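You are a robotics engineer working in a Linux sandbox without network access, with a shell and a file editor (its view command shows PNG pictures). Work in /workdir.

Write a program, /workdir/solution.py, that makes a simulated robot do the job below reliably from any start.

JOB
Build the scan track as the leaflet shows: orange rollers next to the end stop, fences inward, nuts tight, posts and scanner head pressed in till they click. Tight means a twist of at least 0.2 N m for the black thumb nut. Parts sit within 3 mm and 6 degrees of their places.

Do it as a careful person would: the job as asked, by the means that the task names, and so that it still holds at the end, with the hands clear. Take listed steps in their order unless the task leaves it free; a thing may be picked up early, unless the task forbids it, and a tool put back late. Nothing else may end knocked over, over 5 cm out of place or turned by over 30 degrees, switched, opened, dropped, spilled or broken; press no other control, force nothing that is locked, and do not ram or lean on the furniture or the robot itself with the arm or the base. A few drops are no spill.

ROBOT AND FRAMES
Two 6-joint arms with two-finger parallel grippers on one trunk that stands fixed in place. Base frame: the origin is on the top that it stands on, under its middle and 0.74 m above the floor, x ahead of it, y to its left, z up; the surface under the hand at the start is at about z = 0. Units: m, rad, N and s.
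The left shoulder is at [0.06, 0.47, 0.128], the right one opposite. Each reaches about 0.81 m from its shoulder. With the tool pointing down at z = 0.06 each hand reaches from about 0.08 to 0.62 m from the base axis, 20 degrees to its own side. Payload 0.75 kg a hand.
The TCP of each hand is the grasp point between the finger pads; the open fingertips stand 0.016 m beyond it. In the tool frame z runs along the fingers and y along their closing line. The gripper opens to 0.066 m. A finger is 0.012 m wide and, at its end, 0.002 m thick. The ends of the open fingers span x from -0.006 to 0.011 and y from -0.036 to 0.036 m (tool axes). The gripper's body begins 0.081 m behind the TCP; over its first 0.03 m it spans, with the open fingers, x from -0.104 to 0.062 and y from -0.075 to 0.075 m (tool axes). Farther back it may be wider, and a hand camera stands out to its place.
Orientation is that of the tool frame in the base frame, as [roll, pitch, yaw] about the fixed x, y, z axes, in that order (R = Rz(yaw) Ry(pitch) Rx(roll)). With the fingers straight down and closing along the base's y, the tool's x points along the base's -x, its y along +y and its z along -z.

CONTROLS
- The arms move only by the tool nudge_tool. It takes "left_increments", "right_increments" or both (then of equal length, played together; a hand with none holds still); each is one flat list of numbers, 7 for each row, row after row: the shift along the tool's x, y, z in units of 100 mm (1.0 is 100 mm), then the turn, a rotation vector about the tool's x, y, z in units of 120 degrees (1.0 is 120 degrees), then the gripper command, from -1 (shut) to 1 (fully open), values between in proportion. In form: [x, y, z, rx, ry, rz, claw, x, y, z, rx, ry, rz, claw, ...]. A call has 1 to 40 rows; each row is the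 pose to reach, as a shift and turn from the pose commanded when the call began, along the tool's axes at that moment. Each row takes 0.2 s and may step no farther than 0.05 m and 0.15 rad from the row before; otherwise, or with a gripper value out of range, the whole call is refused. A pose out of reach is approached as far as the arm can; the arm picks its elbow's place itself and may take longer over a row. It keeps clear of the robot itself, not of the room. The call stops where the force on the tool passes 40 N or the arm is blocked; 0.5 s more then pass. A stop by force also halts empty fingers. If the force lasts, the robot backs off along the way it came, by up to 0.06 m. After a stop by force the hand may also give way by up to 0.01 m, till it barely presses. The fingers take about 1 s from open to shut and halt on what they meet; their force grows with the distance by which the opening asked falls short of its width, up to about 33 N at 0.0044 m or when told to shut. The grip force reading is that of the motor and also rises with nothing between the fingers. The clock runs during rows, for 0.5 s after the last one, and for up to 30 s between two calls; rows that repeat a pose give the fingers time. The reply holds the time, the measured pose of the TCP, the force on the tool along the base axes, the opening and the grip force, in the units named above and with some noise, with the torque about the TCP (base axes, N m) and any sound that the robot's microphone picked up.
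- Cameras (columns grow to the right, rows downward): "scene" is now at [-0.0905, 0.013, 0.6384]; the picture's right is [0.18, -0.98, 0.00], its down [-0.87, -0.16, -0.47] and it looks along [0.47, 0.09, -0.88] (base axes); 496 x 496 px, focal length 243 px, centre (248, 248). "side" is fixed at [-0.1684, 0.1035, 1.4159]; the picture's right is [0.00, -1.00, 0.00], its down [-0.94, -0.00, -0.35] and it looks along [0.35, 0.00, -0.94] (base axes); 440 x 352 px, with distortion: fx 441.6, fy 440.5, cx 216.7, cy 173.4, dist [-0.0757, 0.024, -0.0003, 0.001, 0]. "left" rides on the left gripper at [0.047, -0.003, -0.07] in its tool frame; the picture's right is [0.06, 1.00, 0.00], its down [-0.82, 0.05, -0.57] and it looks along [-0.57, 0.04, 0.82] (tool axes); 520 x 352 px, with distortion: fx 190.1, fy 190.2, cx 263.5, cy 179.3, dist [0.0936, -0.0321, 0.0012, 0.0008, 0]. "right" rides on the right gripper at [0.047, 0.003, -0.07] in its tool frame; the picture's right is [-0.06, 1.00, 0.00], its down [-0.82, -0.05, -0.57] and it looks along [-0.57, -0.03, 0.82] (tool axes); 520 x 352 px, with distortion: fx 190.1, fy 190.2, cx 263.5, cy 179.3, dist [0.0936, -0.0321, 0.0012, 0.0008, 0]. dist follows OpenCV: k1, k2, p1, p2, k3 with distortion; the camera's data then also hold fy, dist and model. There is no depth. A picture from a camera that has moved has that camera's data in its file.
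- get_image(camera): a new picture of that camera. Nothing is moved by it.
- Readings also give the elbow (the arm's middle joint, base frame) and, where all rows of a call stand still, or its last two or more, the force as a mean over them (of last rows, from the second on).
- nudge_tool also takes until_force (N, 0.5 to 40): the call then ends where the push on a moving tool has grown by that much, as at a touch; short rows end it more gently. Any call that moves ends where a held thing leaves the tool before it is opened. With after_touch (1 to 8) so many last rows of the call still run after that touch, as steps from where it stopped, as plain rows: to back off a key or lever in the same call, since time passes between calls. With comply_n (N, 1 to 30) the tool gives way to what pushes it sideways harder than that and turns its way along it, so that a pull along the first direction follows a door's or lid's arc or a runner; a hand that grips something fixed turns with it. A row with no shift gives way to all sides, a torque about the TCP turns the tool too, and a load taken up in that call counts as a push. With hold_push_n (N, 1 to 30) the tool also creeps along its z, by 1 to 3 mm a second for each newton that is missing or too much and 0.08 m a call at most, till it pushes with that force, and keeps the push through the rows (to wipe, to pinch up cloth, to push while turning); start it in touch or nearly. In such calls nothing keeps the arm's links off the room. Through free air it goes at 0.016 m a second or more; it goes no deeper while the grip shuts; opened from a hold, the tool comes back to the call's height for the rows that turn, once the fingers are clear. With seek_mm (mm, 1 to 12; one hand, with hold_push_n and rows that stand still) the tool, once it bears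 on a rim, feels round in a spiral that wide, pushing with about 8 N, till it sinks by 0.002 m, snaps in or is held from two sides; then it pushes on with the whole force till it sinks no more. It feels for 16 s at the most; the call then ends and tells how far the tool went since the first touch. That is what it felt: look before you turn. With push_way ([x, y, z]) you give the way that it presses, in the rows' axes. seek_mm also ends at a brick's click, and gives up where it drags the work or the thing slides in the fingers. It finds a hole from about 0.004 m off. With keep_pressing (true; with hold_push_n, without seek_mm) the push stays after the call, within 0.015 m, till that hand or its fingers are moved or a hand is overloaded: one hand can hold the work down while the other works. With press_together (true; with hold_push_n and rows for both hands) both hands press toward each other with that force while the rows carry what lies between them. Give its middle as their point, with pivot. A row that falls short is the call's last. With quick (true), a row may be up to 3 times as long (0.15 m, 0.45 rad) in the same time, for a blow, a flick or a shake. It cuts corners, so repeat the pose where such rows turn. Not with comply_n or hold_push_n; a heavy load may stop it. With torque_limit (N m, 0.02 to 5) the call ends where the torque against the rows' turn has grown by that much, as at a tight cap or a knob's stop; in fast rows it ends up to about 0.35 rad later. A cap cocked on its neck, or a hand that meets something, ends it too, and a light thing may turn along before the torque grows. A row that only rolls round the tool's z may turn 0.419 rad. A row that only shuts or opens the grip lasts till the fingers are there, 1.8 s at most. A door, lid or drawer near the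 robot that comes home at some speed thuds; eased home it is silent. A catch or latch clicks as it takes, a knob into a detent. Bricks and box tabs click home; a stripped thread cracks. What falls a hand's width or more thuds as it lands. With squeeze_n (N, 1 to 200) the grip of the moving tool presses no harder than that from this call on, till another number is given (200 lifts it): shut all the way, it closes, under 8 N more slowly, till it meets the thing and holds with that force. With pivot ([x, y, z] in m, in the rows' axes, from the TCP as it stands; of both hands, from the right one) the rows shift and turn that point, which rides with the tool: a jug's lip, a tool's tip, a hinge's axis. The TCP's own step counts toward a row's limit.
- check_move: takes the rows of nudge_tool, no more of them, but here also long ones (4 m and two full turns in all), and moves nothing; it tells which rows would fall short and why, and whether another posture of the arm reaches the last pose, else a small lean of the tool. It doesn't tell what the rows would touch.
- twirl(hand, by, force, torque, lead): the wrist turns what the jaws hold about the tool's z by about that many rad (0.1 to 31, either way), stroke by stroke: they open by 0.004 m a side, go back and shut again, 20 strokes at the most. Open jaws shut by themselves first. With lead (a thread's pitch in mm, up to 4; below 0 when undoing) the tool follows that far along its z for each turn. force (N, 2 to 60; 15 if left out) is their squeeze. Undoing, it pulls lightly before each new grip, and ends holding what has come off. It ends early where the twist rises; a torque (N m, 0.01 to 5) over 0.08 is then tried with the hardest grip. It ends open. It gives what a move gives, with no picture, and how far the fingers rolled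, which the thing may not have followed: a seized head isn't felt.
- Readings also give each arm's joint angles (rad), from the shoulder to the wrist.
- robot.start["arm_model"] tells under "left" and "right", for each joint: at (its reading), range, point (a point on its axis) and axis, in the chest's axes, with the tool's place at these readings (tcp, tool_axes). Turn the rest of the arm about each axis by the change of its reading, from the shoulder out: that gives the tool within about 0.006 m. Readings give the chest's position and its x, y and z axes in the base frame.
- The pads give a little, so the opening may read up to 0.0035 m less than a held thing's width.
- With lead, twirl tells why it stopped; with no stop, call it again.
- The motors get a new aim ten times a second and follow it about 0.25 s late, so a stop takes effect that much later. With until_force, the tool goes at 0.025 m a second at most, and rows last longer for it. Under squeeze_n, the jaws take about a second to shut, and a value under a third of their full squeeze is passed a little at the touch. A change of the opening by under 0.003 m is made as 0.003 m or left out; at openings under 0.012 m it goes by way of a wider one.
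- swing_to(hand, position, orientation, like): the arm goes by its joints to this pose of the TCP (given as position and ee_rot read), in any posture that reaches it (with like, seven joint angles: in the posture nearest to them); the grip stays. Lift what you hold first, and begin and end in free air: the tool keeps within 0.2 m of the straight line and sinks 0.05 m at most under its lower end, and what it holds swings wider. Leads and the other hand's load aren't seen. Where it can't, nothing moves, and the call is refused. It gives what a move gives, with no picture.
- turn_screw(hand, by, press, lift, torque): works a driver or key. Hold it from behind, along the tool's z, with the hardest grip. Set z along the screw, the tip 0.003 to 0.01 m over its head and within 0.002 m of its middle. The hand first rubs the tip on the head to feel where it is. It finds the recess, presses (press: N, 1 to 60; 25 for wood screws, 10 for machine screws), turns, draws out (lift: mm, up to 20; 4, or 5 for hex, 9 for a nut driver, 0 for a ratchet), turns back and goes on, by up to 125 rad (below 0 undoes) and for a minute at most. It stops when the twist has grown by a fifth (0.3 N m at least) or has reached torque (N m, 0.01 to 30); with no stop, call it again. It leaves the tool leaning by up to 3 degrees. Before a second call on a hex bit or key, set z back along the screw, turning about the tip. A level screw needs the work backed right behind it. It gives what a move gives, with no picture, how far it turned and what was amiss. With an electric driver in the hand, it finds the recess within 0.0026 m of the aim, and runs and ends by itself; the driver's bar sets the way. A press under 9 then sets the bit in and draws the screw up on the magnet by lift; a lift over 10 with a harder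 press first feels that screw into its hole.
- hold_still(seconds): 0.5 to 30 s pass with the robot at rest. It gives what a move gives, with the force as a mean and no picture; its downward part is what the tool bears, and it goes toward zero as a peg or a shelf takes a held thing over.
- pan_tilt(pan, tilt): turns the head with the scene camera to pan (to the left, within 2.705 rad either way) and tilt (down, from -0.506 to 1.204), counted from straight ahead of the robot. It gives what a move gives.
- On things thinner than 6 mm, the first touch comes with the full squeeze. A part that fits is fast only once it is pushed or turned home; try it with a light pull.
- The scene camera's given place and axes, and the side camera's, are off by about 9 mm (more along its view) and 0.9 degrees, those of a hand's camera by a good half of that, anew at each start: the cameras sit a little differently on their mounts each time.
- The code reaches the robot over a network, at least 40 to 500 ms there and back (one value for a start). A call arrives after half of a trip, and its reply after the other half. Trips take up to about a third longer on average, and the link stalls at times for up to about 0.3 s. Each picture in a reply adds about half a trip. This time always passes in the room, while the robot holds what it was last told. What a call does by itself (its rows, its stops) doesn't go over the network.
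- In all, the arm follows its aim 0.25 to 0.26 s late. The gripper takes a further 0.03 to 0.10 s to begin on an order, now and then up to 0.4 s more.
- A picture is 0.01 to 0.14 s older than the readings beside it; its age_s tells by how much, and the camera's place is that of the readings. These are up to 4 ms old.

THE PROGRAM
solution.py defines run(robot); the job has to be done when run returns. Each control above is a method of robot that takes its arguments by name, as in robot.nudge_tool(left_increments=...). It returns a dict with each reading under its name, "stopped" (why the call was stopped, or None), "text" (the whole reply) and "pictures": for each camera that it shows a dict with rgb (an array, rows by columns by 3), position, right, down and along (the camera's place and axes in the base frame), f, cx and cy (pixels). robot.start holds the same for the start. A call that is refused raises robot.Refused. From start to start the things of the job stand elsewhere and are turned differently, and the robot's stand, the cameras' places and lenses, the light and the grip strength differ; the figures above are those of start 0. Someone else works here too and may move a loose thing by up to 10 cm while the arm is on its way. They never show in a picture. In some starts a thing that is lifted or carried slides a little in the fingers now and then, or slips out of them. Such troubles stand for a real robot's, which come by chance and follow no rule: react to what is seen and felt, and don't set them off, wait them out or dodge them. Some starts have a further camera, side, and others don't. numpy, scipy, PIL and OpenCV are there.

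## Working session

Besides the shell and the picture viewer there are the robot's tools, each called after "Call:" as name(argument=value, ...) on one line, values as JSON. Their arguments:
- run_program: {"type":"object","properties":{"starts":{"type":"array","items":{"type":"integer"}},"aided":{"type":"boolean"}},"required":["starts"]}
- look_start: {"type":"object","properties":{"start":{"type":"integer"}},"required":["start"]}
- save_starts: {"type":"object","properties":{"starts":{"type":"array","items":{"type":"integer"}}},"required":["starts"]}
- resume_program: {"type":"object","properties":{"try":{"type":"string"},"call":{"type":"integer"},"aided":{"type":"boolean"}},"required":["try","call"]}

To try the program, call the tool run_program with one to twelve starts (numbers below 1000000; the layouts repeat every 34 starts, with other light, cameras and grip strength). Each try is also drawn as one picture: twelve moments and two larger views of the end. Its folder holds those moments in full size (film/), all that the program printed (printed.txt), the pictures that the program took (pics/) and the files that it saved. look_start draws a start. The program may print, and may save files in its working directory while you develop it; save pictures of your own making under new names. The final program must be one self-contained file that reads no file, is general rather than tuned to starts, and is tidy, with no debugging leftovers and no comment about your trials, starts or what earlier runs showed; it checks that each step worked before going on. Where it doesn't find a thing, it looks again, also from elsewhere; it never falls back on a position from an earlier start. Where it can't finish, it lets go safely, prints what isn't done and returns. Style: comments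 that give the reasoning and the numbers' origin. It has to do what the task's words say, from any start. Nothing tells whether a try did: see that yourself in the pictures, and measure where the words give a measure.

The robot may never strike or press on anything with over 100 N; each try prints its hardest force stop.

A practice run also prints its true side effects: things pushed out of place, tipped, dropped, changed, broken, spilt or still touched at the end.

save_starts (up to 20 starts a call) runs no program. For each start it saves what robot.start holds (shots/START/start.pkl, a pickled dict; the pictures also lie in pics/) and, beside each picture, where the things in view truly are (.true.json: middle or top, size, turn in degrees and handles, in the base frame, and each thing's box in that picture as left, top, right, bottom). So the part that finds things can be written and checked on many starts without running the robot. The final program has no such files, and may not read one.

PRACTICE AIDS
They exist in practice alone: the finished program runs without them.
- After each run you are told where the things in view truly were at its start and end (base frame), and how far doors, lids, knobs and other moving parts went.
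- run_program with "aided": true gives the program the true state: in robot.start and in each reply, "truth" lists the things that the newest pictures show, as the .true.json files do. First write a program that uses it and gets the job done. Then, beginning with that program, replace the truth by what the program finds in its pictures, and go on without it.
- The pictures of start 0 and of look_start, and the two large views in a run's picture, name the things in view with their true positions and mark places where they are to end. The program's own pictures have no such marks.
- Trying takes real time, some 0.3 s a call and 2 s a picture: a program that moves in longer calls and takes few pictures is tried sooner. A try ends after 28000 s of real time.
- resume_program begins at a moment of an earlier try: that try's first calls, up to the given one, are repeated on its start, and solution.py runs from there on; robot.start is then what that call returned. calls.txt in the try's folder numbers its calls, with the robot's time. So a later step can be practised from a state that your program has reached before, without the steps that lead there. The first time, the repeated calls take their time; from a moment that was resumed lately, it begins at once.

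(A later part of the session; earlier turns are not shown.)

```bash
cd /workdir; mkdir -p tools view; cat > tools/up.py <<'E'
import sys,cv2
# up.py in out scale [x0 y0 x1 y1]
im=cv2.imread(sys.argv[1]); s=float(sys.argv[3])
if len(sys.argv)>4:
    x0,y0,x1,y1=map(int,sys.argv[4:8]); im=im[y0:y1,x0:x1]
cv2.imwrite(sys.argv[2],cv2.resize(im,None,fx=s,fy=s,interpolation=cv2.INTER_CUBIC))
E
python3 tools/up.py shots/0/pics/000_scene.png view/a.png 3.5 90 40 450 360
python3 tools/up.py shots/0/pics/000_left.png view/b.png 2.5
python3 tools/up.py shots/0/pics/000_right.png view/c.png 2.5
python3 tools/up.py shots/0/pics/000_side.png view/d.png 3.5 60 20 420 300
python3 - <<'E'
import json,glob,pickle
for s in range(34):
    T={}
    import os
    names={}
    for c in ['scene','side','left','right']:
        f=f'shots/{s}/pics/000_{c}.true.json'
        if not os.path.exists(f): continue
        for t in json.load(open(f))['things']:
            names[(t['name'],tuple(t['centre']))]=t
    d=pickle.load(open(f'shots/{s}/start.pkl','rb'))
    print('==',s,list(d['pictures']),d['head pan, tilt'],d['left_position'],d['right_position'],d['chest position'])
    by={}
    for (n,c),t in names.items(): by.setdefault(n,[]).append((c[0],c[1],t['yaw']))
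    for n,v in by.items(): print('  ',n,sorted(v))
E
```

```text
== 0 ['scene', 'right', 'left', 'side'] [0.185, 1.077] [0.3407, 0.2425, 0.2701] [0.2841, -0.0409, 0.2659] [0.0, -0.0, 0.128]
   track frame [(0.235, 0.196, -180.0)]
   steel roller [(0.278, 0.44, 180.0), (0.368, 0.44, 0.0), (0.416, 0.44, 180.0), (0.506, 0.44, 0.0), (0.554, 0.44, 180.0)]
   brake roller [(0.322, 0.44, 0.0), (0.46, 0.44, 0.0)]
   end stop [(0.573, -0.184, -1.0)]
   guide rail [(0.469, 0.107, -86.0), (0.529, 0.113, -88.0)]
   arch beam [(0.406, -0.198, -84.0)]
   black thumb nut [(0.205, -0.135, 141.0), (0.207, -0.054, -62.0), (0.267, -0.176, 81.0), (0.348, -0.028, 139.0)]
== 1 ['scene', 'right', 'left', 'side'] [0.354, 1.009] [0.3879, 0.4055, 0.2726] [0.2868, -0.007, 0.2228] [-0.0002, -0.0, 0.1279]
   track frame [(0.227, 0.225, -10.0)]
   steel roller [(0.278, 0.54, -180.0), (0.368, 0.54, 0.0), (0.416, 0.54, -180.0), (0.506, 0.54, 0.0), (0.554, 0.54, -180.0)]
   brake roller [(0.322, 0.54, 0.0), (0.46, 0.54, 0.0)]
   end stop [(0.643, -0.113, 63.0)]
   guide rail [(0.498, 0.202, -93.0), (0.566, 0.255, -90.0)]
   arch beam [(0.384, -0.1, -90.0)]
   black thumb nut [(0.15, 0.008, 91.0), (0.236, -0.045, 53.0), (0.244, 0.035, 98.0), (0.337, 0.025, 93.0)]
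== 2 ['scene', 'right', 'left', 'side'] [-0.208, 0.991] [0.3958, 0.4701, 0.2474] [0.3378, -0.3277, 0.2536] [-0.0001, -0.0, 0.1281]
   track frame [(0.331, -0.05, -98.0)]
   steel roller [(0.278, 0.24, 180.0), (0.368, 0.24, 0.0), (0.416, 0.24, 180.0), (0.506, 0.24, 0.0), (0.554, 0.24, 180.0)]
   brake roller [(0.322, 0.24, 0.0), (0.46, 0.24, 0.0)]
   end stop [(0.615, -0.461, 4.0)]
   guide rail [(0.519, -0.088, -91.0), (0.566, -0.045, -90.0)]
   arch beam [(0.412, -0.557, 173.0)]
   black thumb nut [(0.223, -0.307, 161.0), (0.292, -0.388, 78.0), (0.32, -0.311, 73.0), (0.391, -0.367, 98.0)]
== 3 ['scene', 'right', 'left', 'side'] [0.003, 1.14] [0.3346, 0.1125, 0.2447] [0.3044, -0.1793, 0.2904] [-0.0001, 0.0, 0.128]
   track frame [(0.295, 0.048, -93.0)]
   steel roller [(0.228, 0.34, 180.0), (0.318, 0.34, 0.0), (0.366, 0.34, 180.0), (0.456, 0.34, 0.0), (0.504, 0.34, 180.0)]
   brake roller [(0.272, 0.34, 0.0), (0.41, 0.34, 0.0)]
   end stop [(0.547, -0.293, -6.0)]
   guide rail [(0.466, 0.042, -93.0), (0.516, 0.055, -90.0)]
   arch beam [(0.36, -0.32, -87.0)]
   black thumb nut [(0.068, -0.257, 34.0), (0.217, -0.22, -51.0), (0.265, -0.187, 80.0), (0.301, -0.258, -133.0)]
== 4 ['scene', 'right', 'left', 'side'] [-0.108, 0.845] [0.336, 0.1062, 0.2227] [0.3505, -0.2262, 0.2237] [0.0002, -0.0001, 0.1281]
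   track frame [(0.358, -0.012, -89.0)]
   steel roller [(0.278, 0.29, 180.0), (0.368, 0.29, 0.0), (0.416, 0.29, 180.0), (0.506, 0.29, 0.0), (0.554, 0.29, 180.0)]
   brake roller [(0.322, 0.29, 0.0), (0.46, 0.29, 0.0)]
   end stop [(0.547, -0.315, 172.0)]
   guide rail [(0.521, -0.019, -91.0), (0.566, 0.005, -90.0)]
   arch beam [(0.451, -0.472, -9.0)]
   black thumb nut [(0.157, -0.149, 22.0), (0.166, -0.259, 58.0), (0.227, -0.365, -131.0), (0.355, -0.235, -77.0)]
== 5 ['scene', 'right', 'left', 'side'] [0.016, 0.997] [0.3475, 0.0614, 0.2428] [0.3197, -0.1498, 0.2236] [0.0001, 0.0001, 0.1281]
   track frame [(0.35, 0.04, -90.0)]
   steel roller [(0.278, 0.34, 180.0), (0.368, 0.34, 0.0), (0.416, 0.34, 180.0), (0.506, 0.34, 0.0), (0.554, 0.34, 180.0)]
   brake roller [(0.322, 0.34, 0.0), (0.46, 0.34, 0.0)]
   end stop [(0.599, -0.375, 15.0)]
   guide rail [(0.148, 0.118, -90.0), (0.555, 0.055, -89.0)]
   arch beam [(0.408, -0.332, -86.0)]
   black thumb nut [(0.13, -0.139, -37.0), (0.187, -0.291, -126.0), (0.234, -0.213, 111.0), (0.345, -0.185, 26.0)]
== 6 ['scene', 'right', 'left', 'side'] [-0.058, 1.018] [0.3432, 0.0789, 0.2224] [0.3168, -0.1556, 0.277] [0.0, 0.0, 0.1281]
   track frame [(0.326, 0.057, -90.0)]
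   steel roller [(0.278, 0.34, -180.0), (0.368, 0.34, 0.0), (0.416, 0.34, -180.0), (0.506, 0.34, 0.0), (0.554, 0.34, -180.0)]
   brake roller [(0.322, 0.34, 0.0), (0.46, 0.34, 0.0)]
   end stop [(0.62, -0.266, 111.0)]
   guide rail [(0.503, 0.032, -93.0), (0.558, 0.055, -89.0)]
   arch beam [(0.314, -0.418, -174.0)]
   black thumb nut [(0.14, -0.277, -33.0), (0.204, -0.207, 69.0), (0.208, -0.16, -83.0), (0.268, -0.257, 71.0)]
== 7 ['scene', 'right', 'left', 'side'] [-0.038, 0.97] [0.3469, 0.0659, 0.2221] [0.3547, -0.2911, 0.2523] [-0.0001, -0.0, 0.1279]
   track frame [(0.333, 0.011, -92.0)]
   steel roller [(0.278, 0.29, 180.0), (0.368, 0.29, 0.0), (0.416, 0.29, 180.0), (0.506, 0.29, 0.0), (0.554, 0.29, 180.0)]
   brake roller [(0.322, 0.29, 0.0), (0.46, 0.29, 0.0)]
   end stop [(0.594, -0.391, 17.0)]
   guide rail [(0.499, 0.014, -94.0), (0.552, -0.001, -90.0)]
   arch beam [(0.403, -0.39, -96.0)]
   black thumb nut [(0.109, -0.146, 18.0), (0.112, -0.323, -17.0), (0.21, -0.257, -153.0), (0.343, -0.219, -132.0)]
== 8 ['scene', 'right', 'left', 'side'] [-0.178, 1.035] [0.3941, 0.4706, 0.2019] [0.2501, -0.3364, 0.3498] [-0.0001, 0.0001, 0.128]
   track frame [(0.233, -0.047, -94.0)]
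   steel roller [(0.178, 0.24, -180.0), (0.268, 0.24, 0.0), (0.316, 0.24, -180.0), (0.406, 0.24, 0.0), (0.454, 0.24, -180.0)]
   brake roller [(0.222, 0.24, 0.0), (0.36, 0.24, 0.0)]
   end stop [(0.498, -0.404, 64.0)]
   guide rail [(0.406, -0.061, -93.0), (0.462, -0.03, -91.0)]
   arch beam [(0.343, -0.537, -177.0)]
   black thumb nut [(0.024, -0.299, 82.0), (0.135, -0.293, -162.0), (0.213, -0.3, -171.0), (0.305, -0.349, 102.0)]
== 9 ['scene', 'right', 'left', 'side'] [-0.106, 1.091] [0.3509, 0.035, 0.2215] [0.3613, -0.3243, 0.2251] [0.0001, 0.0001, 0.128]
   track frame [(0.241, -0.034, -86.0)]
   steel roller [(0.178, 0.29, -180.0), (0.268, 0.29, 0.0), (0.316, 0.29, -180.0), (0.406, 0.29, 0.0), (0.454, 0.29, -180.0)]
   brake roller [(0.222, 0.29, 0.0), (0.36, 0.29, 0.0)]
   end stop [(0.438, -0.316, 18.0)]
   guide rail [(0.413, 0.005, -90.0), (0.455, -0.056, 91.0)]
   arch beam [(0.297, -0.396, 92.0)]
   black thumb nut [(0.014, -0.248, 156.0), (0.142, -0.257, -86.0), (0.152, -0.381, -1.0), (0.237, -0.307, 65.0)]
== 10 ['scene', 'right', 'left', 'side'] [0.19, 1.115] [0.3586, 0.2141, 0.2237] [0.339, -0.0949, 0.2223] [0.0002, 0.0, 0.1279]
   track frame [(0.3, 0.14, -90.0)]
   steel roller [(0.228, 0.44, -180.0), (0.318, 0.44, 0.0), (0.366, 0.44, -180.0), (0.456, 0.44, 0.0), (0.504, 0.44, -180.0)]
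   brake roller [(0.272, 0.44, 0.0), (0.41, 0.44, 0.0)]
   end stop [(0.483, -0.22, 6.0)]
   guide rail [(0.462, 0.117, -93.0), (0.516, 0.155, -90.0)]
   arch beam [(0.347, -0.23, -83.0)]
   black thumb nut [(0.107, 0.087, -141.0), (0.197, -0.11, -176.0), (0.253, -0.221, 158.0), (0.263, -0.083, 97.0)]
== 11 ['scene', 'right', 'left', 'side'] [0.024, 1.075] [0.333, 0.1178, 0.2471] [0.3251, -0.1353, 0.2233] [-0.0001, 0.0003, 0.128]
   track frame [(0.292, 0.095, -92.0)]
   steel roller [(0.228, 0.39, -180.0), (0.318, 0.39, 0.0), (0.366, 0.39, -180.0), (0.456, 0.39, 0.0), (0.504, 0.39, -180.0)]
   brake roller [(0.272, 0.39, 0.0), (0.41, 0.39, 0.0)]
   end stop [(0.547, -0.228, -29.0)]
   guide rail [(0.474, 0.133, -90.0), (0.516, 0.105, -90.0)]
   arch beam [(0.145, -0.309, -164.0)]
   black thumb nut [(0.122, -0.199, 69.0), (0.129, -0.119, -150.0), (0.188, -0.142, 118.0), (0.214, -0.201, 122.0)]
== 12 ['scene', 'right', 'left', 'side'] [-0.093, 1.145] [0.3504, 0.0374, 0.2218] [0.3236, -0.2636, 0.2498] [0.0001, 0.0, 0.1279]
   track frame [(0.23, 0.007, -94.0)]
   steel roller [(0.178, 0.29, -180.0), (0.268, 0.29, 0.0), (0.316, 0.29, -180.0), (0.406, 0.29, 0.0), (0.454, 0.29, -180.0)]
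   brake roller [(0.222, 0.29, 0.0), (0.36, 0.29, 0.0)]
   end stop [(0.502, -0.331, -3.0)]
   guide rail [(0.412, 0.001, -93.0), (0.466, 0.005, -90.0)]
   arch beam [(0.294, -0.394, -95.0)]
   black thumb nut [(-0.002, -0.32, 159.0), (0.025, -0.204, -66.0), (0.175, -0.369, 19.0), (0.199, -0.291, 73.0)]
== 13 ['scene', 'right', 'left', 'side'] [0.127, 1.098] [0.3356, 0.1088, 0.2614] [0.3151, -0.1597, 0.2753] [0.0, 0.0001, 0.1281]
   track frame [(0.195, 0.083, 95.0)]
   steel roller [(0.228, 0.39, -180.0), (0.318, 0.39, 0.0), (0.366, 0.39, -180.0), (0.456, 0.39, 0.0), (0.504, 0.39, -180.0)]
   brake roller [(0.272, 0.39, 0.0), (0.41, 0.39, 0.0)]
   end stop [(0.522, -0.251, 5.0)]
   guide rail [(0.414, 0.122, -72.0), (0.516, 0.105, -90.0)]
   arch beam [(0.366, -0.369, 180.0)]
   black thumb nut [(0.149, -0.211, -80.0), (0.227, -0.199, 153.0), (0.298, -0.262, 125.0), (0.358, -0.191, 91.0)]
== 14 ['scene', 'right', 'left', 'side'] [-0.18, 0.949] [0.3482, 0.0556, 0.2216] [0.3818, -0.3256, 0.2239] [-0.0001, -0.0, 0.1282]
   track frame [(0.346, -0.039, -92.0)]
   steel roller [(0.278, 0.24, 180.0), (0.368, 0.24, 0.0), (0.416, 0.24, 180.0), (0.506, 0.24, 0.0), (0.554, 0.24, 180.0)]
   brake roller [(0.322, 0.24, 0.0), (0.46, 0.24, 0.0)]
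   end stop [(0.586, -0.369, -38.0)]
   guide rail [(0.525, -0.024, -89.0), (0.566, -0.045, -90.0)]
   arch beam [(0.362, -0.533, -1.0)]
   black thumb nut [(0.07, -0.134, 27.0), (0.201, -0.371, -36.0), (0.217, -0.272, 153.0), (0.335, -0.283, 62.0)]
== 15 ['scene', 'right', 'left', 'side'] [-0.131, 0.885] [0.3486, 0.052, 0.2214] [0.3008, -0.1853, 0.265] [0.0, 0.0, 0.128]
   track frame [(0.285, 0.004, -87.0)]
   steel roller [(0.228, 0.29, -180.0), (0.318, 0.29, 0.0), (0.366, 0.29, -180.0), (0.456, 0.29, 0.0), (0.504, 0.29, -180.0)]
   brake roller [(0.272, 0.29, 0.0), (0.41, 0.29, 0.0)]
   end stop [(0.597, -0.283, 87.0)]
   guide rail [(0.46, -0.026, -92.0), (0.516, 0.005, -90.0)]
   arch beam [(0.426, -0.479, 23.0)]
   black thumb nut [(0.123, -0.15, 98.0), (0.203, -0.29, 35.0), (0.235, -0.234, -64.0), (0.308, -0.326, 121.0)]
== 16 ['scene', 'right', 'left', 'side'] [0.176, 1.087] [0.4086, 0.2888, 0.2232] [0.2814, -0.0563, 0.2691] [-0.0001, -0.0002, 0.1281]
   track frame [(0.36, 0.159, -89.0)]
   steel roller [(0.278, 0.44, 180.0), (0.368, 0.44, 0.0), (0.416, 0.44, 180.0), (0.506, 0.44, 0.0), (0.554, 0.44, 180.0)]
   brake roller [(0.322, 0.44, 0.0), (0.46, 0.44, 0.0)]
   end stop [(0.541, -0.194, 16.0)]
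   guide rail [(0.521, 0.152, -90.0), (0.566, 0.155, -90.0)]
   arch beam [(0.404, -0.222, -91.0)]
   black thumb nut [(0.159, -0.003, 71.0), (0.171, -0.126, -157.0), (0.205, -0.2, -72.0), (0.251, -0.071, 53.0)]
== 17 ['scene', 'right', 'left', 'side'] [0.089, 1.084] [0.346, 0.0693, 0.2432] [0.352, -0.224, 0.2251] [0.0, 0.0, 0.1281]
   track frame [(0.216, 0.03, -96.0)]
   steel roller [(0.278, 0.34, 180.0), (0.368, 0.34, 0.0), (0.416, 0.34, 180.0), (0.506, 0.34, 0.0), (0.554, 0.34, 180.0)]
   brake roller [(0.322, 0.34, 0.0), (0.46, 0.34, 0.0)]
   end stop [(0.591, -0.285, -100.0)]
   guide rail [(0.474, 0.051, -84.0), (0.537, 0.032, -90.0)]
   arch beam [(0.404, -0.187, -95.0)]
   black thumb nut [(0.227, -0.221, 109.0), (0.279, -0.296, -178.0), (0.322, -0.206, 90.0), (0.325, -0.252, 78.0)]
== 18 ['scene', 'right', 'left', 'side'] [-0.155, 0.853] [0.2869, 0.0181, 0.2213] [0.3387, -0.3332, 0.2555] [-0.0001, -0.0002, 0.128]
   track frame [(0.3, -0.06, -90.0)]
   steel roller [(0.228, 0.24, 180.0), (0.318, 0.24, 0.0), (0.366, 0.24, 180.0), (0.456, 0.24, 0.0), (0.504, 0.24, 180.0)]
   brake roller [(0.272, 0.24, 0.0), (0.41, 0.24, 0.0)]
   end stop [(0.547, -0.389, -47.0)]
   guide rail [(0.463, -0.029, -88.0), (0.516, -0.045, -90.0)]
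   arch beam [(0.344, -0.401, -84.0)]
   black thumb nut [(0.113, -0.248, 180.0), (0.172, -0.278, 14.0), (0.269, -0.319, 126.0), (0.279, -0.375, 75.0)]
== 19 ['scene', 'right', 'left', 'side'] [0.318, 1.044] [0.3175, 0.2736, 0.3063] [0.2874, -0.004, 0.2227] [0.0, -0.0001, 0.128]
   track frame [(0.197, 0.223, 13.0)]
   steel roller [(0.228, 0.49, 180.0), (0.318, 0.49, 0.0), (0.366, 0.49, 180.0), (0.456, 0.49, 0.0), (0.504, 0.49, 180.0)]
   brake roller [(0.272, 0.49, 0.0), (0.41, 0.49, 0.0)]
   end stop [(0.56, -0.127, 31.0)]
   guide rail [(0.464, 0.208, -91.0), (0.516, 0.205, -90.0)]
   arch beam [(0.359, -0.107, -94.0)]
   black thumb nut [(0.098, -0.056, -180.0), (0.199, -0.055, 9.0), (0.289, -0.175, -31.0), (0.293, -0.027, -31.0)]
== 20 ['scene', 'right', 'left', 'side'] [-0.122, 0.871] [0.2807, 0.0655, 0.2701] [0.4154, -0.2912, 0.2238] [0.0001, 0.0001, 0.128]
   track frame [(0.357, 0.012, -89.0)]
   steel roller [(0.278, 0.29, 180.0), (0.368, 0.29, 0.0), (0.416, 0.29, 180.0), (0.506, 0.29, 0.0), (0.554, 0.29, 180.0)]
   brake roller [(0.322, 0.29, 0.0), (0.46, 0.29, 0.0)]
   end stop [(0.624, -0.312, -113.0)]
   guide rail [(0.522, -0.055, -91.0), (0.566, 0.005, -90.0)]
   arch beam [(0.323, -0.447, -171.0)]
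   black thumb nut [(0.177, -0.183, -154.0), (0.194, -0.331, 121.0), (0.356, -0.259, 101.0), (0.359, -0.358, -37.0)]
== 21 ['scene', 'right', 'left', 'side'] [-0.08, 0.951] [0.3424, 0.0828, 0.2222] [0.3541, -0.2212, 0.2241] [0.0001, 0.0002, 0.1281]
   track frame [(0.298, 0.012, -90.0)]
   steel roller [(0.228, 0.29, 180.0), (0.318, 0.29, 0.0), (0.366, 0.29, 180.0), (0.456, 0.29, 0.0), (0.504, 0.29, 180.0)]
   brake roller [(0.272, 0.29, 0.0), (0.41, 0.29, 0.0)]
   end stop [(0.557, -0.325, 176.0)]
   guide rail [(0.46, -0.006, -86.0), (0.511, -0.002, -90.0)]
   arch beam [(0.49, -0.486, -12.0)]
   black thumb nut [(0.129, -0.22, -128.0), (0.155, -0.289, 173.0), (0.182, -0.231, 150.0), (0.347, -0.212, 83.0)]
== 22 ['scene', 'right', 'left', 'side'] [-0.059, 1.002] [0.35, 0.0395, 0.2214] [0.3444, -0.2363, 0.2607] [0.0001, -0.0, 0.128]
   track frame [(0.335, 0.012, -90.0)]
   steel roller [(0.278, 0.29, 180.0), (0.368, 0.29, 0.0), (0.416, 0.29, 180.0), (0.506, 0.29, 0.0), (0.554, 0.29, 180.0)]
   brake roller [(0.322, 0.29, 0.0), (0.46, 0.29, 0.0)]
   end stop [(0.566, -0.323, 5.0)]
   guide rail [(0.501, 0.009, -86.0), (0.566, 0.005, -90.0)]
   arch beam [(0.396, -0.359, -89.0)]
   black thumb nut [(0.149, -0.218, -94.0), (0.19, -0.313, -168.0), (0.233, -0.266, 78.0), (0.328, -0.362, 78.0)]
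== 23 ['scene', 'right', 'left', 'side'] [-0.12, 0.904] [0.3975, 0.603, 0.2178] [0.3389, -0.3369, 0.3103] [0.0001, -0.0001, 0.1281]
   track frame [(0.218, -0.068, 90.0)]
   steel roller [(0.278, 0.24, -180.0), (0.368, 0.24, 0.0), (0.416, 0.24, -180.0), (0.506, 0.24, 0.0), (0.554, 0.24, -180.0)]
   brake roller [(0.322, 0.24, 0.0), (0.46, 0.24, 0.0)]
   end stop [(0.676, -0.385, 94.0)]
   guide rail [(0.454, -0.097, -87.0), (0.508, -0.093, -90.0)]
   arch beam [(0.38, -0.413, -92.0)]
   black thumb nut [(0.196, -0.326, -154.0), (0.266, -0.436, -87.0), (0.272, -0.325, 78.0), (0.402, -0.196, 86.0)]
== 24 ['scene', 'right', 'left', 'side'] [0.14, 0.92] [0.3018, 0.1851, 0.2975] [0.337, -0.1019, 0.2468] [-0.0, -0.0001, 0.1279]
   track frame [(0.349, 0.151, -93.0)]
   steel roller [(0.278, 0.44, 180.0), (0.368, 0.44, 0.0), (0.416, 0.44, 180.0), (0.506, 0.44, 0.0), (0.554, 0.44, 180.0)]
   brake roller [(0.322, 0.44, 0.0), (0.46, 0.44, 0.0)]
   end stop [(0.629, -0.15, -119.0)]
   guide rail [(0.526, 0.184, -90.0), (0.566, 0.155, -90.0)]
   arch beam [(0.537, -0.344, 8.0)]
   black thumb nut [(0.124, -0.204, 16.0), (0.182, -0.094, 164.0), (0.303, -0.087, 90.0), (0.326, -0.17, -101.0)]
== 25 ['scene', 'right', 'left', 'side'] [0.171, 1.077] [0.3105, 0.1694, 0.2494] [0.3275, -0.1292, 0.2502] [0.0002, -0.0, 0.1279]
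   track frame [(0.283, 0.134, -93.0)]
   steel roller [(0.228, 0.44, 180.0), (0.318, 0.44, 0.0), (0.366, 0.44, 180.0), (0.456, 0.44, 0.0), (0.504, 0.44, 180.0)]
   brake roller [(0.272, 0.44, 0.0), (0.41, 0.44, 0.0)]
   end stop [(0.551, -0.216, -6.0)]
   guide rail [(0.468, 0.153, -88.0), (0.516, 0.155, -90.0)]
   arch beam [(0.35, -0.231, -97.0)]
   black thumb nut [(0.084, -0.196, -76.0), (0.185, -0.101, 103.0), (0.198, -0.152, 4.0), (0.249, -0.122, 91.0)]
== 26 ['scene', 'right', 'left', 'side'] [-0.014, 1.061] [0.3367, 0.1041, 0.2224] [0.3067, -0.176, 0.2927] [-0.0, -0.0, 0.128]
   track frame [(0.336, 0.048, -82.0)]
   steel roller [(0.278, 0.34, -180.0), (0.368, 0.34, 0.0), (0.416, 0.34, -180.0), (0.506, 0.34, 0.0), (0.554, 0.34, -180.0)]
   brake roller [(0.322, 0.34, 0.0), (0.46, 0.34, 0.0)]
   end stop [(0.671, -0.246, -106.0)]
   guide rail [(0.523, 0.069, -90.0), (0.566, 0.055, -90.0)]
   arch beam [(0.402, -0.362, -93.0)]
   black thumb nut [(0.137, -0.117, -87.0), (0.194, -0.204, -103.0), (0.266, -0.197, 58.0), (0.346, -0.298, 77.0)]
== 27 ['scene', 'right', 'left', 'side'] [-0.161, 1.025] [0.3895, 0.6216, 0.2144] [0.2688, -0.2311, 0.313] [-0.0001, 0.0002, 0.128]
   track frame [(0.354, -0.043, -89.0)]
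   steel roller [(0.278, 0.24, 180.0), (0.368, 0.24, 0.0), (0.416, 0.24, 180.0), (0.506, 0.24, 0.0), (0.554, 0.24, 180.0)]
   brake roller [(0.322, 0.24, 0.0), (0.46, 0.24, 0.0)]
   end stop [(0.589, -0.438, 165.0)]
   guide rail [(0.515, -0.028, -91.0), (0.562, -0.037, -91.0)]
   arch beam [(0.409, -0.432, -93.0)]
   black thumb nut [(0.177, -0.212, -136.0), (0.267, -0.266, 73.0), (0.274, -0.345, -180.0), (0.341, -0.374, -22.0)]
== 28 ['scene', 'right', 'left', 'side'] [-0.171, 0.965] [0.3944, 0.4719, 0.2017] [0.2591, -0.3293, 0.3432] [0.0, 0.0, 0.1281]
   track frame [(0.285, -0.057, -83.0)]
   steel roller [(0.228, 0.24, -180.0), (0.318, 0.24, 0.0), (0.366, 0.24, -180.0), (0.456, 0.24, 0.0), (0.504, 0.24, -180.0)]
   brake roller [(0.272, 0.24, 0.0), (0.41, 0.24, 0.0)]
   end stop [(0.525, -0.387, 8.0)]
   guide rail [(0.462, -0.04, -92.0), (0.516, -0.045, -90.0)]
   arch beam [(0.349, -0.44, 95.0)]
   black thumb nut [(0.098, -0.328, 107.0), (0.228, -0.437, 66.0), (0.236, -0.356, 60.0), (0.291, -0.304, 82.0)]
== 29 ['scene', 'right', 'left', 'side'] [0.089, 0.958] [0.3321, 0.1178, 0.2227] [0.3252, -0.1355, 0.2605] [0.0001, 0.0001, 0.1281]
   track frame [(0.263, 0.101, -94.0)]
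   steel roller [(0.228, 0.39, -180.0), (0.318, 0.39, 0.0), (0.366, 0.39, -180.0), (0.456, 0.39, 0.0), (0.504, 0.39, -180.0)]
   brake roller [(0.272, 0.39, 0.0), (0.41, 0.39, 0.0)]
   end stop [(0.552, -0.274, 137.0)]
   guide rail [(0.432, 0.121, -91.0), (0.487, 0.082, -88.0)]
   arch beam [(0.345, -0.245, -90.0)]
   black thumb nut [(0.11, -0.257, 14.0), (0.139, -0.171, 107.0), (0.25, -0.302, 117.0), (0.291, -0.158, 11.0)]
== 30 ['scene', 'right', 'left', 'side'] [0.024, 1.004] [0.3393, 0.0968, 0.223] [0.3051, -0.1783, 0.2648] [0.0, 0.0001, 0.128]
   track frame [(0.339, 0.049, -92.0)]
   steel roller [(0.278, 0.34, -180.0), (0.368, 0.34, 0.0), (0.416, 0.34, -180.0), (0.506, 0.34, 0.0), (0.554, 0.34, -180.0)]
   brake roller [(0.322, 0.34, 0.0), (0.46, 0.34, 0.0)]
   end stop [(0.639, -0.268, 97.0)]
   guide rail [(0.522, 0.02, -91.0), (0.566, 0.055, -90.0)]
   arch beam [(0.377, -0.29, -94.0)]
   black thumb nut [(0.163, -0.182, 29.0), (0.197, -0.243, 120.0), (0.275, -0.219, -40.0), (0.303, -0.32, 27.0)]
== 31 ['scene', 'right', 'left', 'side'] [0.072, 0.853] [0.3405, 0.0913, 0.2227] [0.3185, -0.1513, 0.2231] [0.0, -0.0002, 0.1281]
   track frame [(0.355, 0.056, -89.0)]
   steel roller [(0.278, 0.34, -180.0), (0.368, 0.34, 0.0), (0.416, 0.34, -180.0), (0.506, 0.34, 0.0), (0.554, 0.34, -180.0)]
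   brake roller [(0.322, 0.34, 0.0), (0.46, 0.34, 0.0)]
   end stop [(0.611, -0.301, 6.0)]
   guide rail [(0.523, 0.071, -91.0), (0.566, 0.055, -90.0)]
   arch beam [(0.582, -0.441, -174.0)]
   black thumb nut [(0.157, -0.079, 81.0), (0.253, -0.247, -20.0), (0.323, -0.165, -51.0), (0.421, -0.191, 76.0)]
== 32 ['scene', 'right', 'left', 'side'] [-0.122, 0.822] [0.3475, 0.0617, 0.2219] [0.309, -0.2818, 0.2638] [0.0, 0.0001, 0.1279]
   track frame [(0.35, -0.06, -90.0)]
   steel roller [(0.278, 0.24, 180.0), (0.368, 0.24, 0.0), (0.416, 0.24, 180.0), (0.506, 0.24, 0.0), (0.554, 0.24, 180.0)]
   brake roller [(0.322, 0.24, 0.0), (0.46, 0.24, 0.0)]
   end stop [(0.682, -0.402, -29.0)]
   guide rail [(0.51, -0.083, -91.0), (0.559, -0.024, -90.0)]
   arch beam [(0.399, -0.384, -86.0)]
   black thumb nut [(0.179, -0.181, -78.0), (0.192, -0.361, -57.0), (0.243, -0.29, 9.0), (0.298, -0.344, 110.0)]
== 33 ['scene', 'right', 'left', 'side'] [0.084, 1.007] [0.363, 0.2074, 0.223] [0.3233, -0.1394, 0.2235] [-0.0, 0.0, 0.1279]
   track frame [(0.312, 0.104, -86.0)]
   steel roller [(0.278, 0.39, -180.0), (0.368, 0.39, 0.0), (0.416, 0.39, -180.0), (0.506, 0.39, 0.0), (0.554, 0.39, -180.0)]
   brake roller [(0.322, 0.39, 0.0), (0.46, 0.39, 0.0)]
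   end stop [(0.598, -0.253, 10.0)]
   guide rail [(0.496, 0.122, -83.0), (0.564, 0.119, -89.0)]
   arch beam [(0.387, -0.227, -85.0)]
   black thumb nut [(0.142, -0.174, -73.0), (0.216, -0.133, -117.0), (0.237, -0.22, -68.0), (0.27, -0.156, 116.0)]
```

View /workdir/view/a.png

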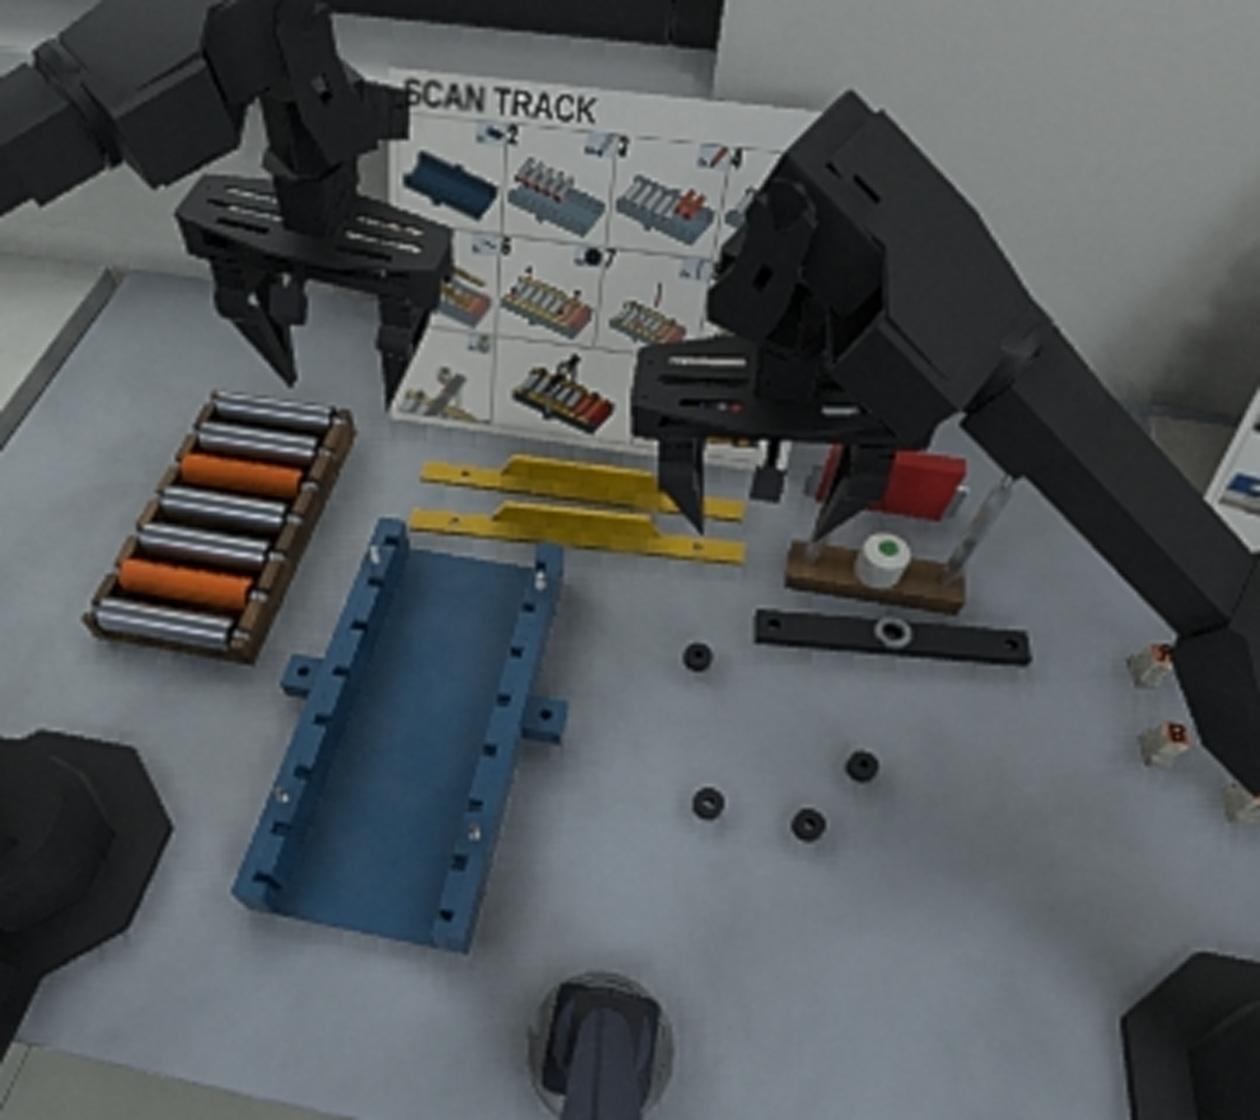

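View /workdir/view/b.png

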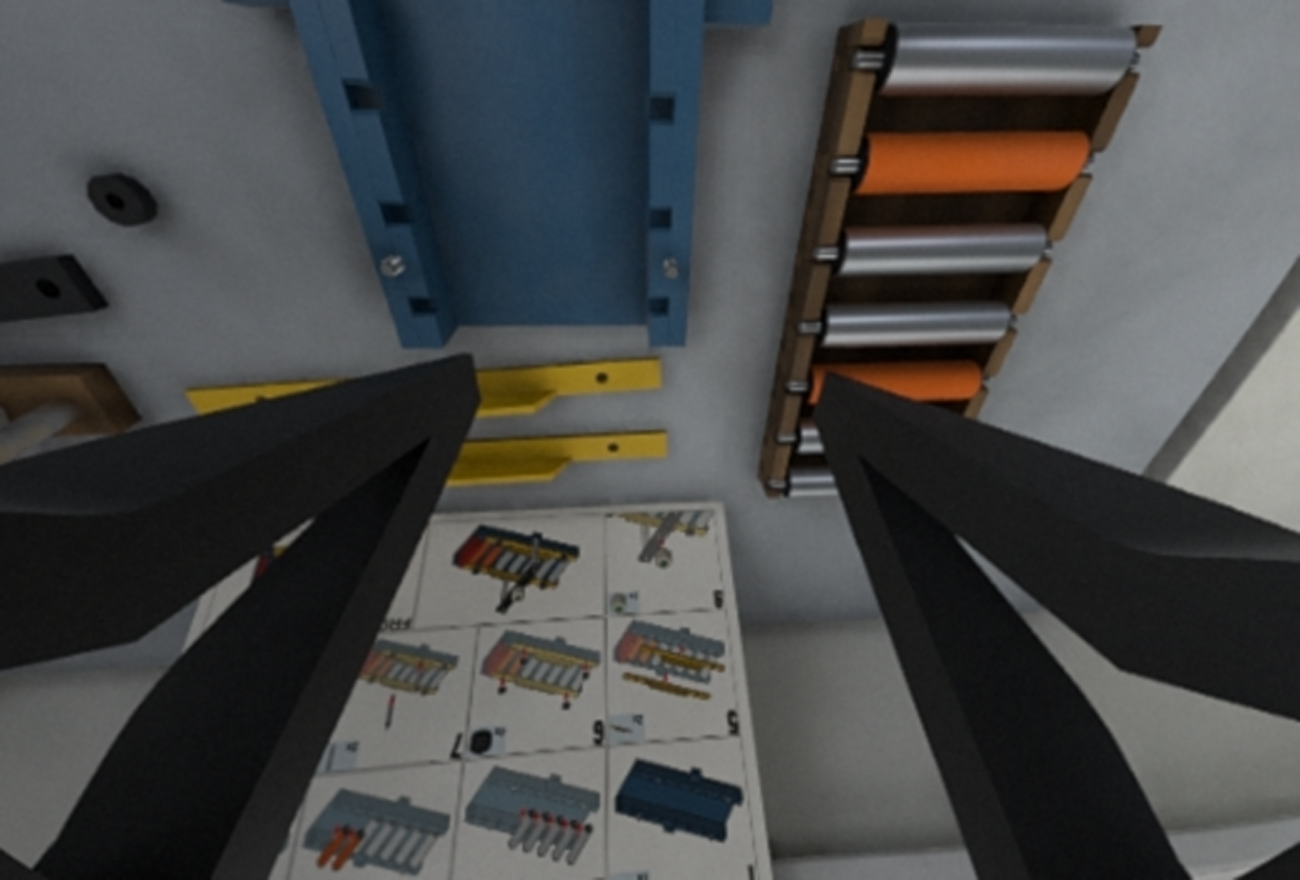

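View /workdir/view/c.png

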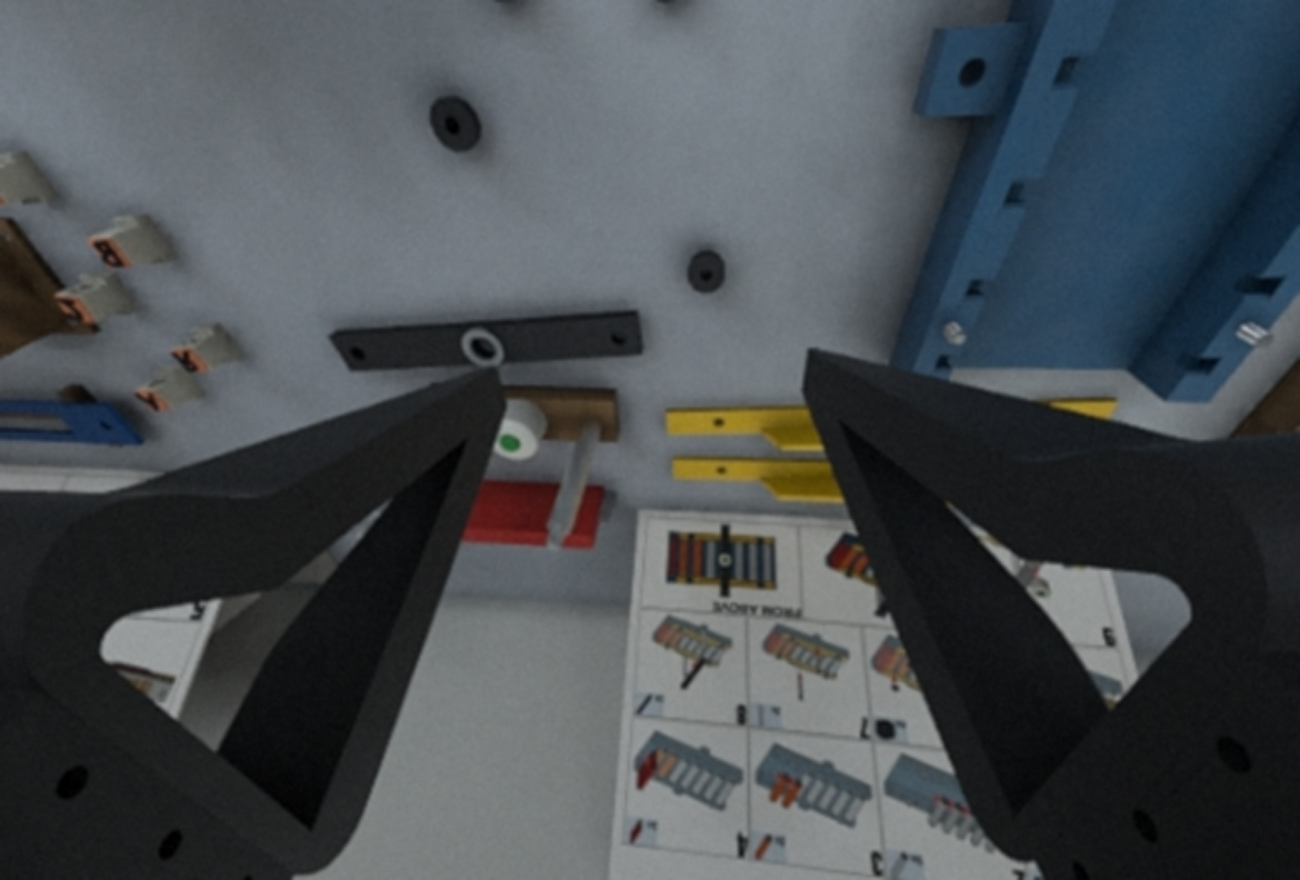

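View /workdir/view/d.png

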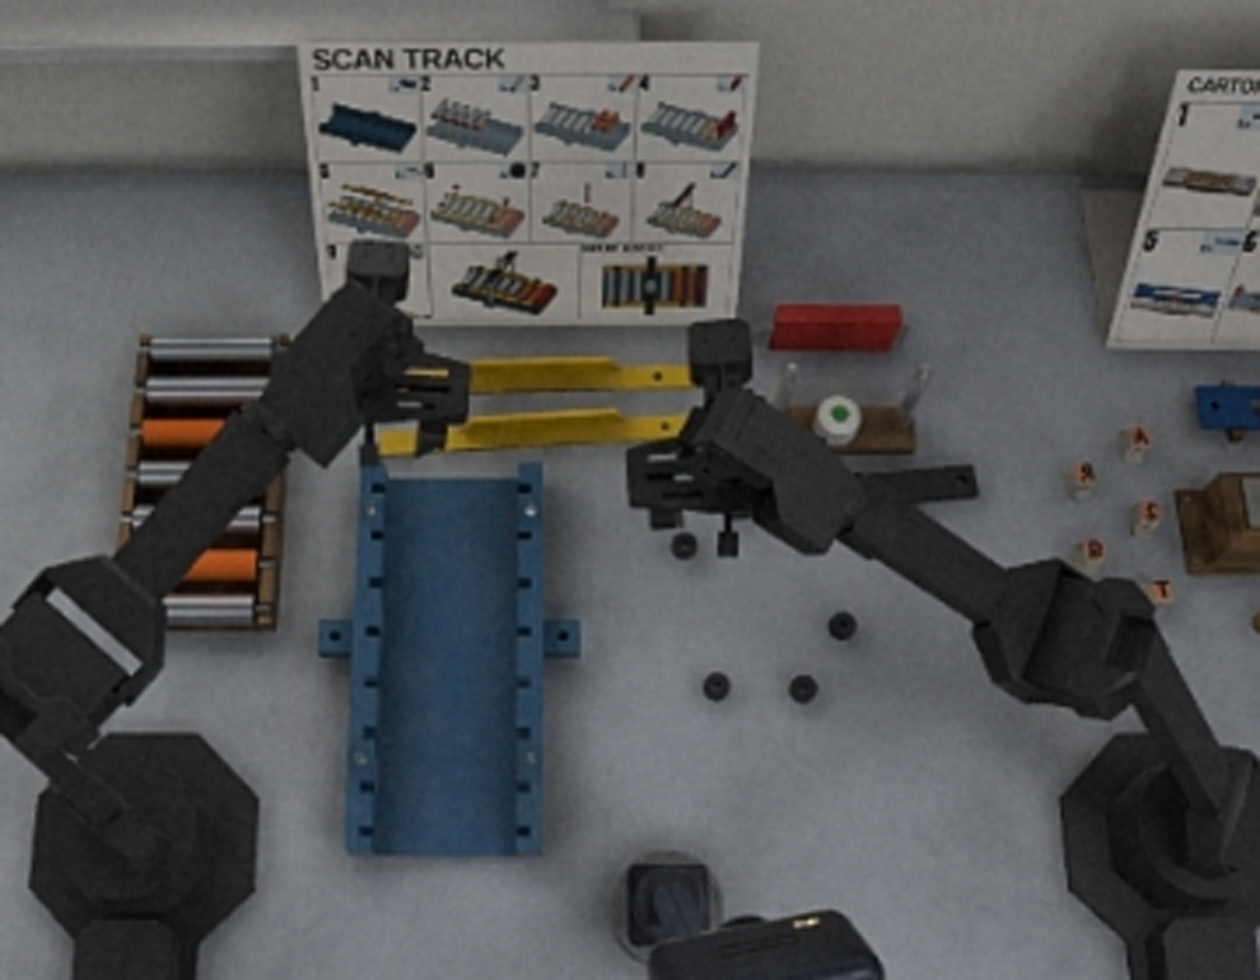

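```bash
cd /workdir; python3 - <<'E'
import cv2,numpy as np
for k in range(3):
    ims=[]
    for s in range(k*12,k*12+12):
        if s<34:
            im=cv2.imread(f'shots/{s}/pics/000_side.png'); 
            im=cv2.resize(im,(480,384))
            cv2.putText(im,str(s),(5,25),0,0.9,(0,255,255),2)
        else: im=np.zeros((384,480,3),np.uint8)
        ims.append(im)
    cv2.imwrite(f'view/m{k}.png',np.vstack([np.hstack(ims[i*4:i*4+4]) for i in range(3)]))
import pickle
for s in range(34):
    d=pickle.load(open(f'shots/{s}/start.pkl','rb'))
    print(s,[(c,p['rgb'].shape[:2],p['f']) for c,p in d['pictures'].items()], d['pictures']['scene']['position'], d['arm_model']['left']['point'][1])
E
```

```text
0 [('scene', (496, 496), 242.8), ('right', (352, 520), 190.1), ('left', (352, 520), 190.1), ('side', (352, 440), 441.6)] [-0.0905  0.013   0.6384] [0.06, 0.47, 0.0]
1 [('scene', (496, 496), 229.1), ('right', (352, 520), 190.1), ('left', (352, 520), 190.1), ('side', (352, 440), 430.3)] [-0.0888  0.0263  0.6434] [0.06, 0.47, 0.0]
2 [('scene', (496, 496), 241.7), ('right', (352, 520), 190.1), ('left', (352, 520), 190.1), ('side', (352, 440), 441.6)] [-0.0844 -0.016   0.6447] [0.06, 0.47, 0.0]
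3 [('scene', (496, 496), 200.5), ('right', (352, 520), 190.1), ('left', (352, 520), 190.1), ('side', (352, 440), 441.6)] [-9.44e-02  3.00e-04  6.34e-01] [0.06, 0.47, 0.0]
4 [('scene', (496, 496), 224.3), ('right', (352, 520), 190.1), ('left', (352, 520), 190.1), ('side', (352, 440), 360.0)] [-0.0699 -0.0098  0.6524] [0.06, 0.47, 0.0]
5 [('scene', (496, 496), 255.8), ('right', (352, 520), 190.1), ('left', (352, 520), 190.1), ('side', (352, 440), 328.8)] [-0.0832  0.0013  0.6442] [0.06, 0.47, 0.0]
6 [('scene', (496, 496), 187.4), ('right', (352, 520), 190.1), ('left', (352, 520), 190.1), ('side', (352, 440), 319.1)] [-0.0848 -0.0044  0.6427] [0.06, 0.47, 0.0]
7 [('scene', (496, 496), 187.7), ('right', (352, 520), 190.1), ('left', (352, 520), 190.1), ('side', (352, 440), 290.5)] [-0.0814 -0.003   0.6463] [0.06, 0.47, 0.0]
8 [('scene', (496, 496), 235.2), ('right', (352, 520), 190.1), ('left', (352, 520), 190.1), ('side', (352, 440), 337.4)] [-0.0871 -0.0131  0.6414] [0.06, 0.47, 0.0]
9 [('scene', (496, 496), 197.5), ('right', (352, 520), 190.1), ('left', (352, 520), 190.1), ('side', (352, 440), 306.7)] [-0.0908 -0.0074  0.6375] [0.06, 0.47, 0.0]
10 [('scene', (496, 496), 245.8), ('right', (352, 520), 190.1), ('left', (352, 520), 190.1), ('side', (352, 440), 341.3)] [-0.0936  0.0127  0.6357] [0.06, 0.47, 0.0]
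11 [('scene', (496, 496), 213.9), ('right', (352, 520), 190.1), ('left', (352, 520), 190.1), ('side', (352, 440), 411.4)] [-0.0891  0.0017  0.6385] [0.06, 0.47, 0.0]
12 [('scene', (496, 496), 214.4), ('right', (352, 520), 190.1), ('left', (352, 520), 190.1), ('side', (352, 440), 401.4)] [-0.0951 -0.006   0.6336] [0.06, 0.47, 0.0]
13 [('scene', (496, 496), 213.3), ('right', (352, 520), 190.1), ('left', (352, 520), 190.1), ('side', (352, 440), 309.7)] [-0.0914  0.0087  0.6369] [0.06, 0.47, 0.0]
14 [('scene', (496, 496), 255.6), ('right', (352, 520), 190.1), ('left', (352, 520), 190.1), ('side', (352, 440), 351.6)] [-0.0811 -0.0143  0.648 ] [0.06, 0.47, 0.0]
15 [('scene', (496, 496), 222.2), ('right', (352, 520), 190.1), ('left', (352, 520), 190.1), ('side', (352, 440), 441.6)] [-0.0763 -0.011   0.6533] [0.06, 0.47, 0.0]
16 [('scene', (496, 496), 223.3), ('right', (352, 520), 190.1), ('left', (352, 520), 190.1), ('side', (352, 440), 429.4)] [-0.0911  0.0122  0.6376] [0.06, 0.47, 0.0]
17 [('scene', (496, 496), 201.6), ('right', (352, 520), 190.1), ('left', (352, 520), 190.1), ('side', (352, 440), 332.7)] [-0.09    0.0062  0.6379] [0.06, 0.47, 0.0]
18 [('scene', (496, 496), 238.3), ('right', (352, 520), 190.1), ('left', (352, 520), 190.1), ('side', (352, 440), 441.6)] [-0.0746 -0.0134  0.656 ] [0.06, 0.47, 0.0]
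19 [('scene', (496, 496), 234.6), ('right', (352, 520), 190.1), ('left', (352, 520), 190.1), ('side', (352, 440), 416.8)] [-0.0903  0.0228  0.6408] [0.06, 0.47, 0.0]
20 [('scene', (496, 496), 209.0), ('right', (352, 520), 190.1), ('left', (352, 520), 190.1), ('side', (352, 440), 314.1)] [-0.0753 -0.0104  0.6545] [0.06, 0.47, 0.0]
21 [('scene', (496, 496), 243.5), ('right', (352, 520), 190.1), ('left', (352, 520), 190.1), ('side', (352, 440), 285.8)] [-0.0802 -0.0065  0.6479] [0.06, 0.47, 0.0]
22 [('scene', (496, 496), 223.5), ('right', (352, 520), 190.1), ('left', (352, 520), 190.1), ('side', (352, 440), 435.4)] [-0.0837 -0.0046  0.6438] [0.06, 0.47, 0.0]
23 [('scene', (496, 496), 236.9), ('right', (352, 520), 190.1), ('left', (352, 520), 190.1), ('side', (352, 440), 441.6)] [-0.0774 -0.01    0.6516] [0.06, 0.47, 0.0]
24 [('scene', (496, 496), 223.1), ('right', (352, 520), 190.1), ('left', (352, 520), 190.1), ('side', (352, 440), 441.6)] [-0.0786  0.0114  0.6504] [0.06, 0.47, 0.0]
25 [('scene', (496, 496), 205.7), ('right', (352, 520), 190.1), ('left', (352, 520), 190.1), ('side', (352, 440), 341.8)] [-0.0903  0.0121  0.6383] [0.06, 0.47, 0.0]
26 [('scene', (496, 496), 194.5), ('right', (352, 520), 190.1), ('left', (352, 520), 190.1), ('side', (352, 440), 369.0)] [-0.088  -0.001   0.6395] [0.06, 0.47, 0.0]
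27 [('scene', (496, 496), 249.5), ('right', (352, 520), 190.1), ('left', (352, 520), 190.1), ('side', (352, 440), 372.2)] [-0.0862 -0.012   0.6422] [0.06, 0.47, 0.0]
28 [('scene', (496, 496), 251.9), ('right', (352, 520), 190.1), ('left', (352, 520), 190.1), ('side', (352, 440), 304.6)] [-0.0821 -0.0135  0.6467] [0.06, 0.47, 0.0]
29 [('scene', (496, 496), 202.3), ('right', (352, 520), 190.1), ('left', (352, 520), 190.1), ('side', (352, 440), 419.8)] [-0.0808  0.0071  0.6472] [0.06, 0.47, 0.0]
30 [('scene', (496, 496), 220.0), ('right', (352, 520), 190.1), ('left', (352, 520), 190.1), ('side', (352, 440), 441.6)] [-0.0837  0.0018  0.6438] [0.06, 0.47, 0.0]
31 [('scene', (496, 496), 194.7), ('right', (352, 520), 190.1), ('left', (352, 520), 190.1), ('side', (352, 440), 350.7)] [-0.0738  0.0062  0.656 ] [0.06, 0.47, 0.0]
32 [('scene', (496, 496), 219.7), ('right', (352, 520), 190.1), ('left', (352, 520), 190.1), ('side', (352, 440), 441.6)] [-0.0724 -0.0107  0.6587] [0.06, 0.47, 0.0]
33 [('scene', (496, 496), 189.0), ('right', (352, 520), 190.1), ('left', (352, 520), 190.1), ('side', (352, 440), 312.4)] [-0.0816  0.0065  0.6395] [0.06, 0.47, 0.0]
```

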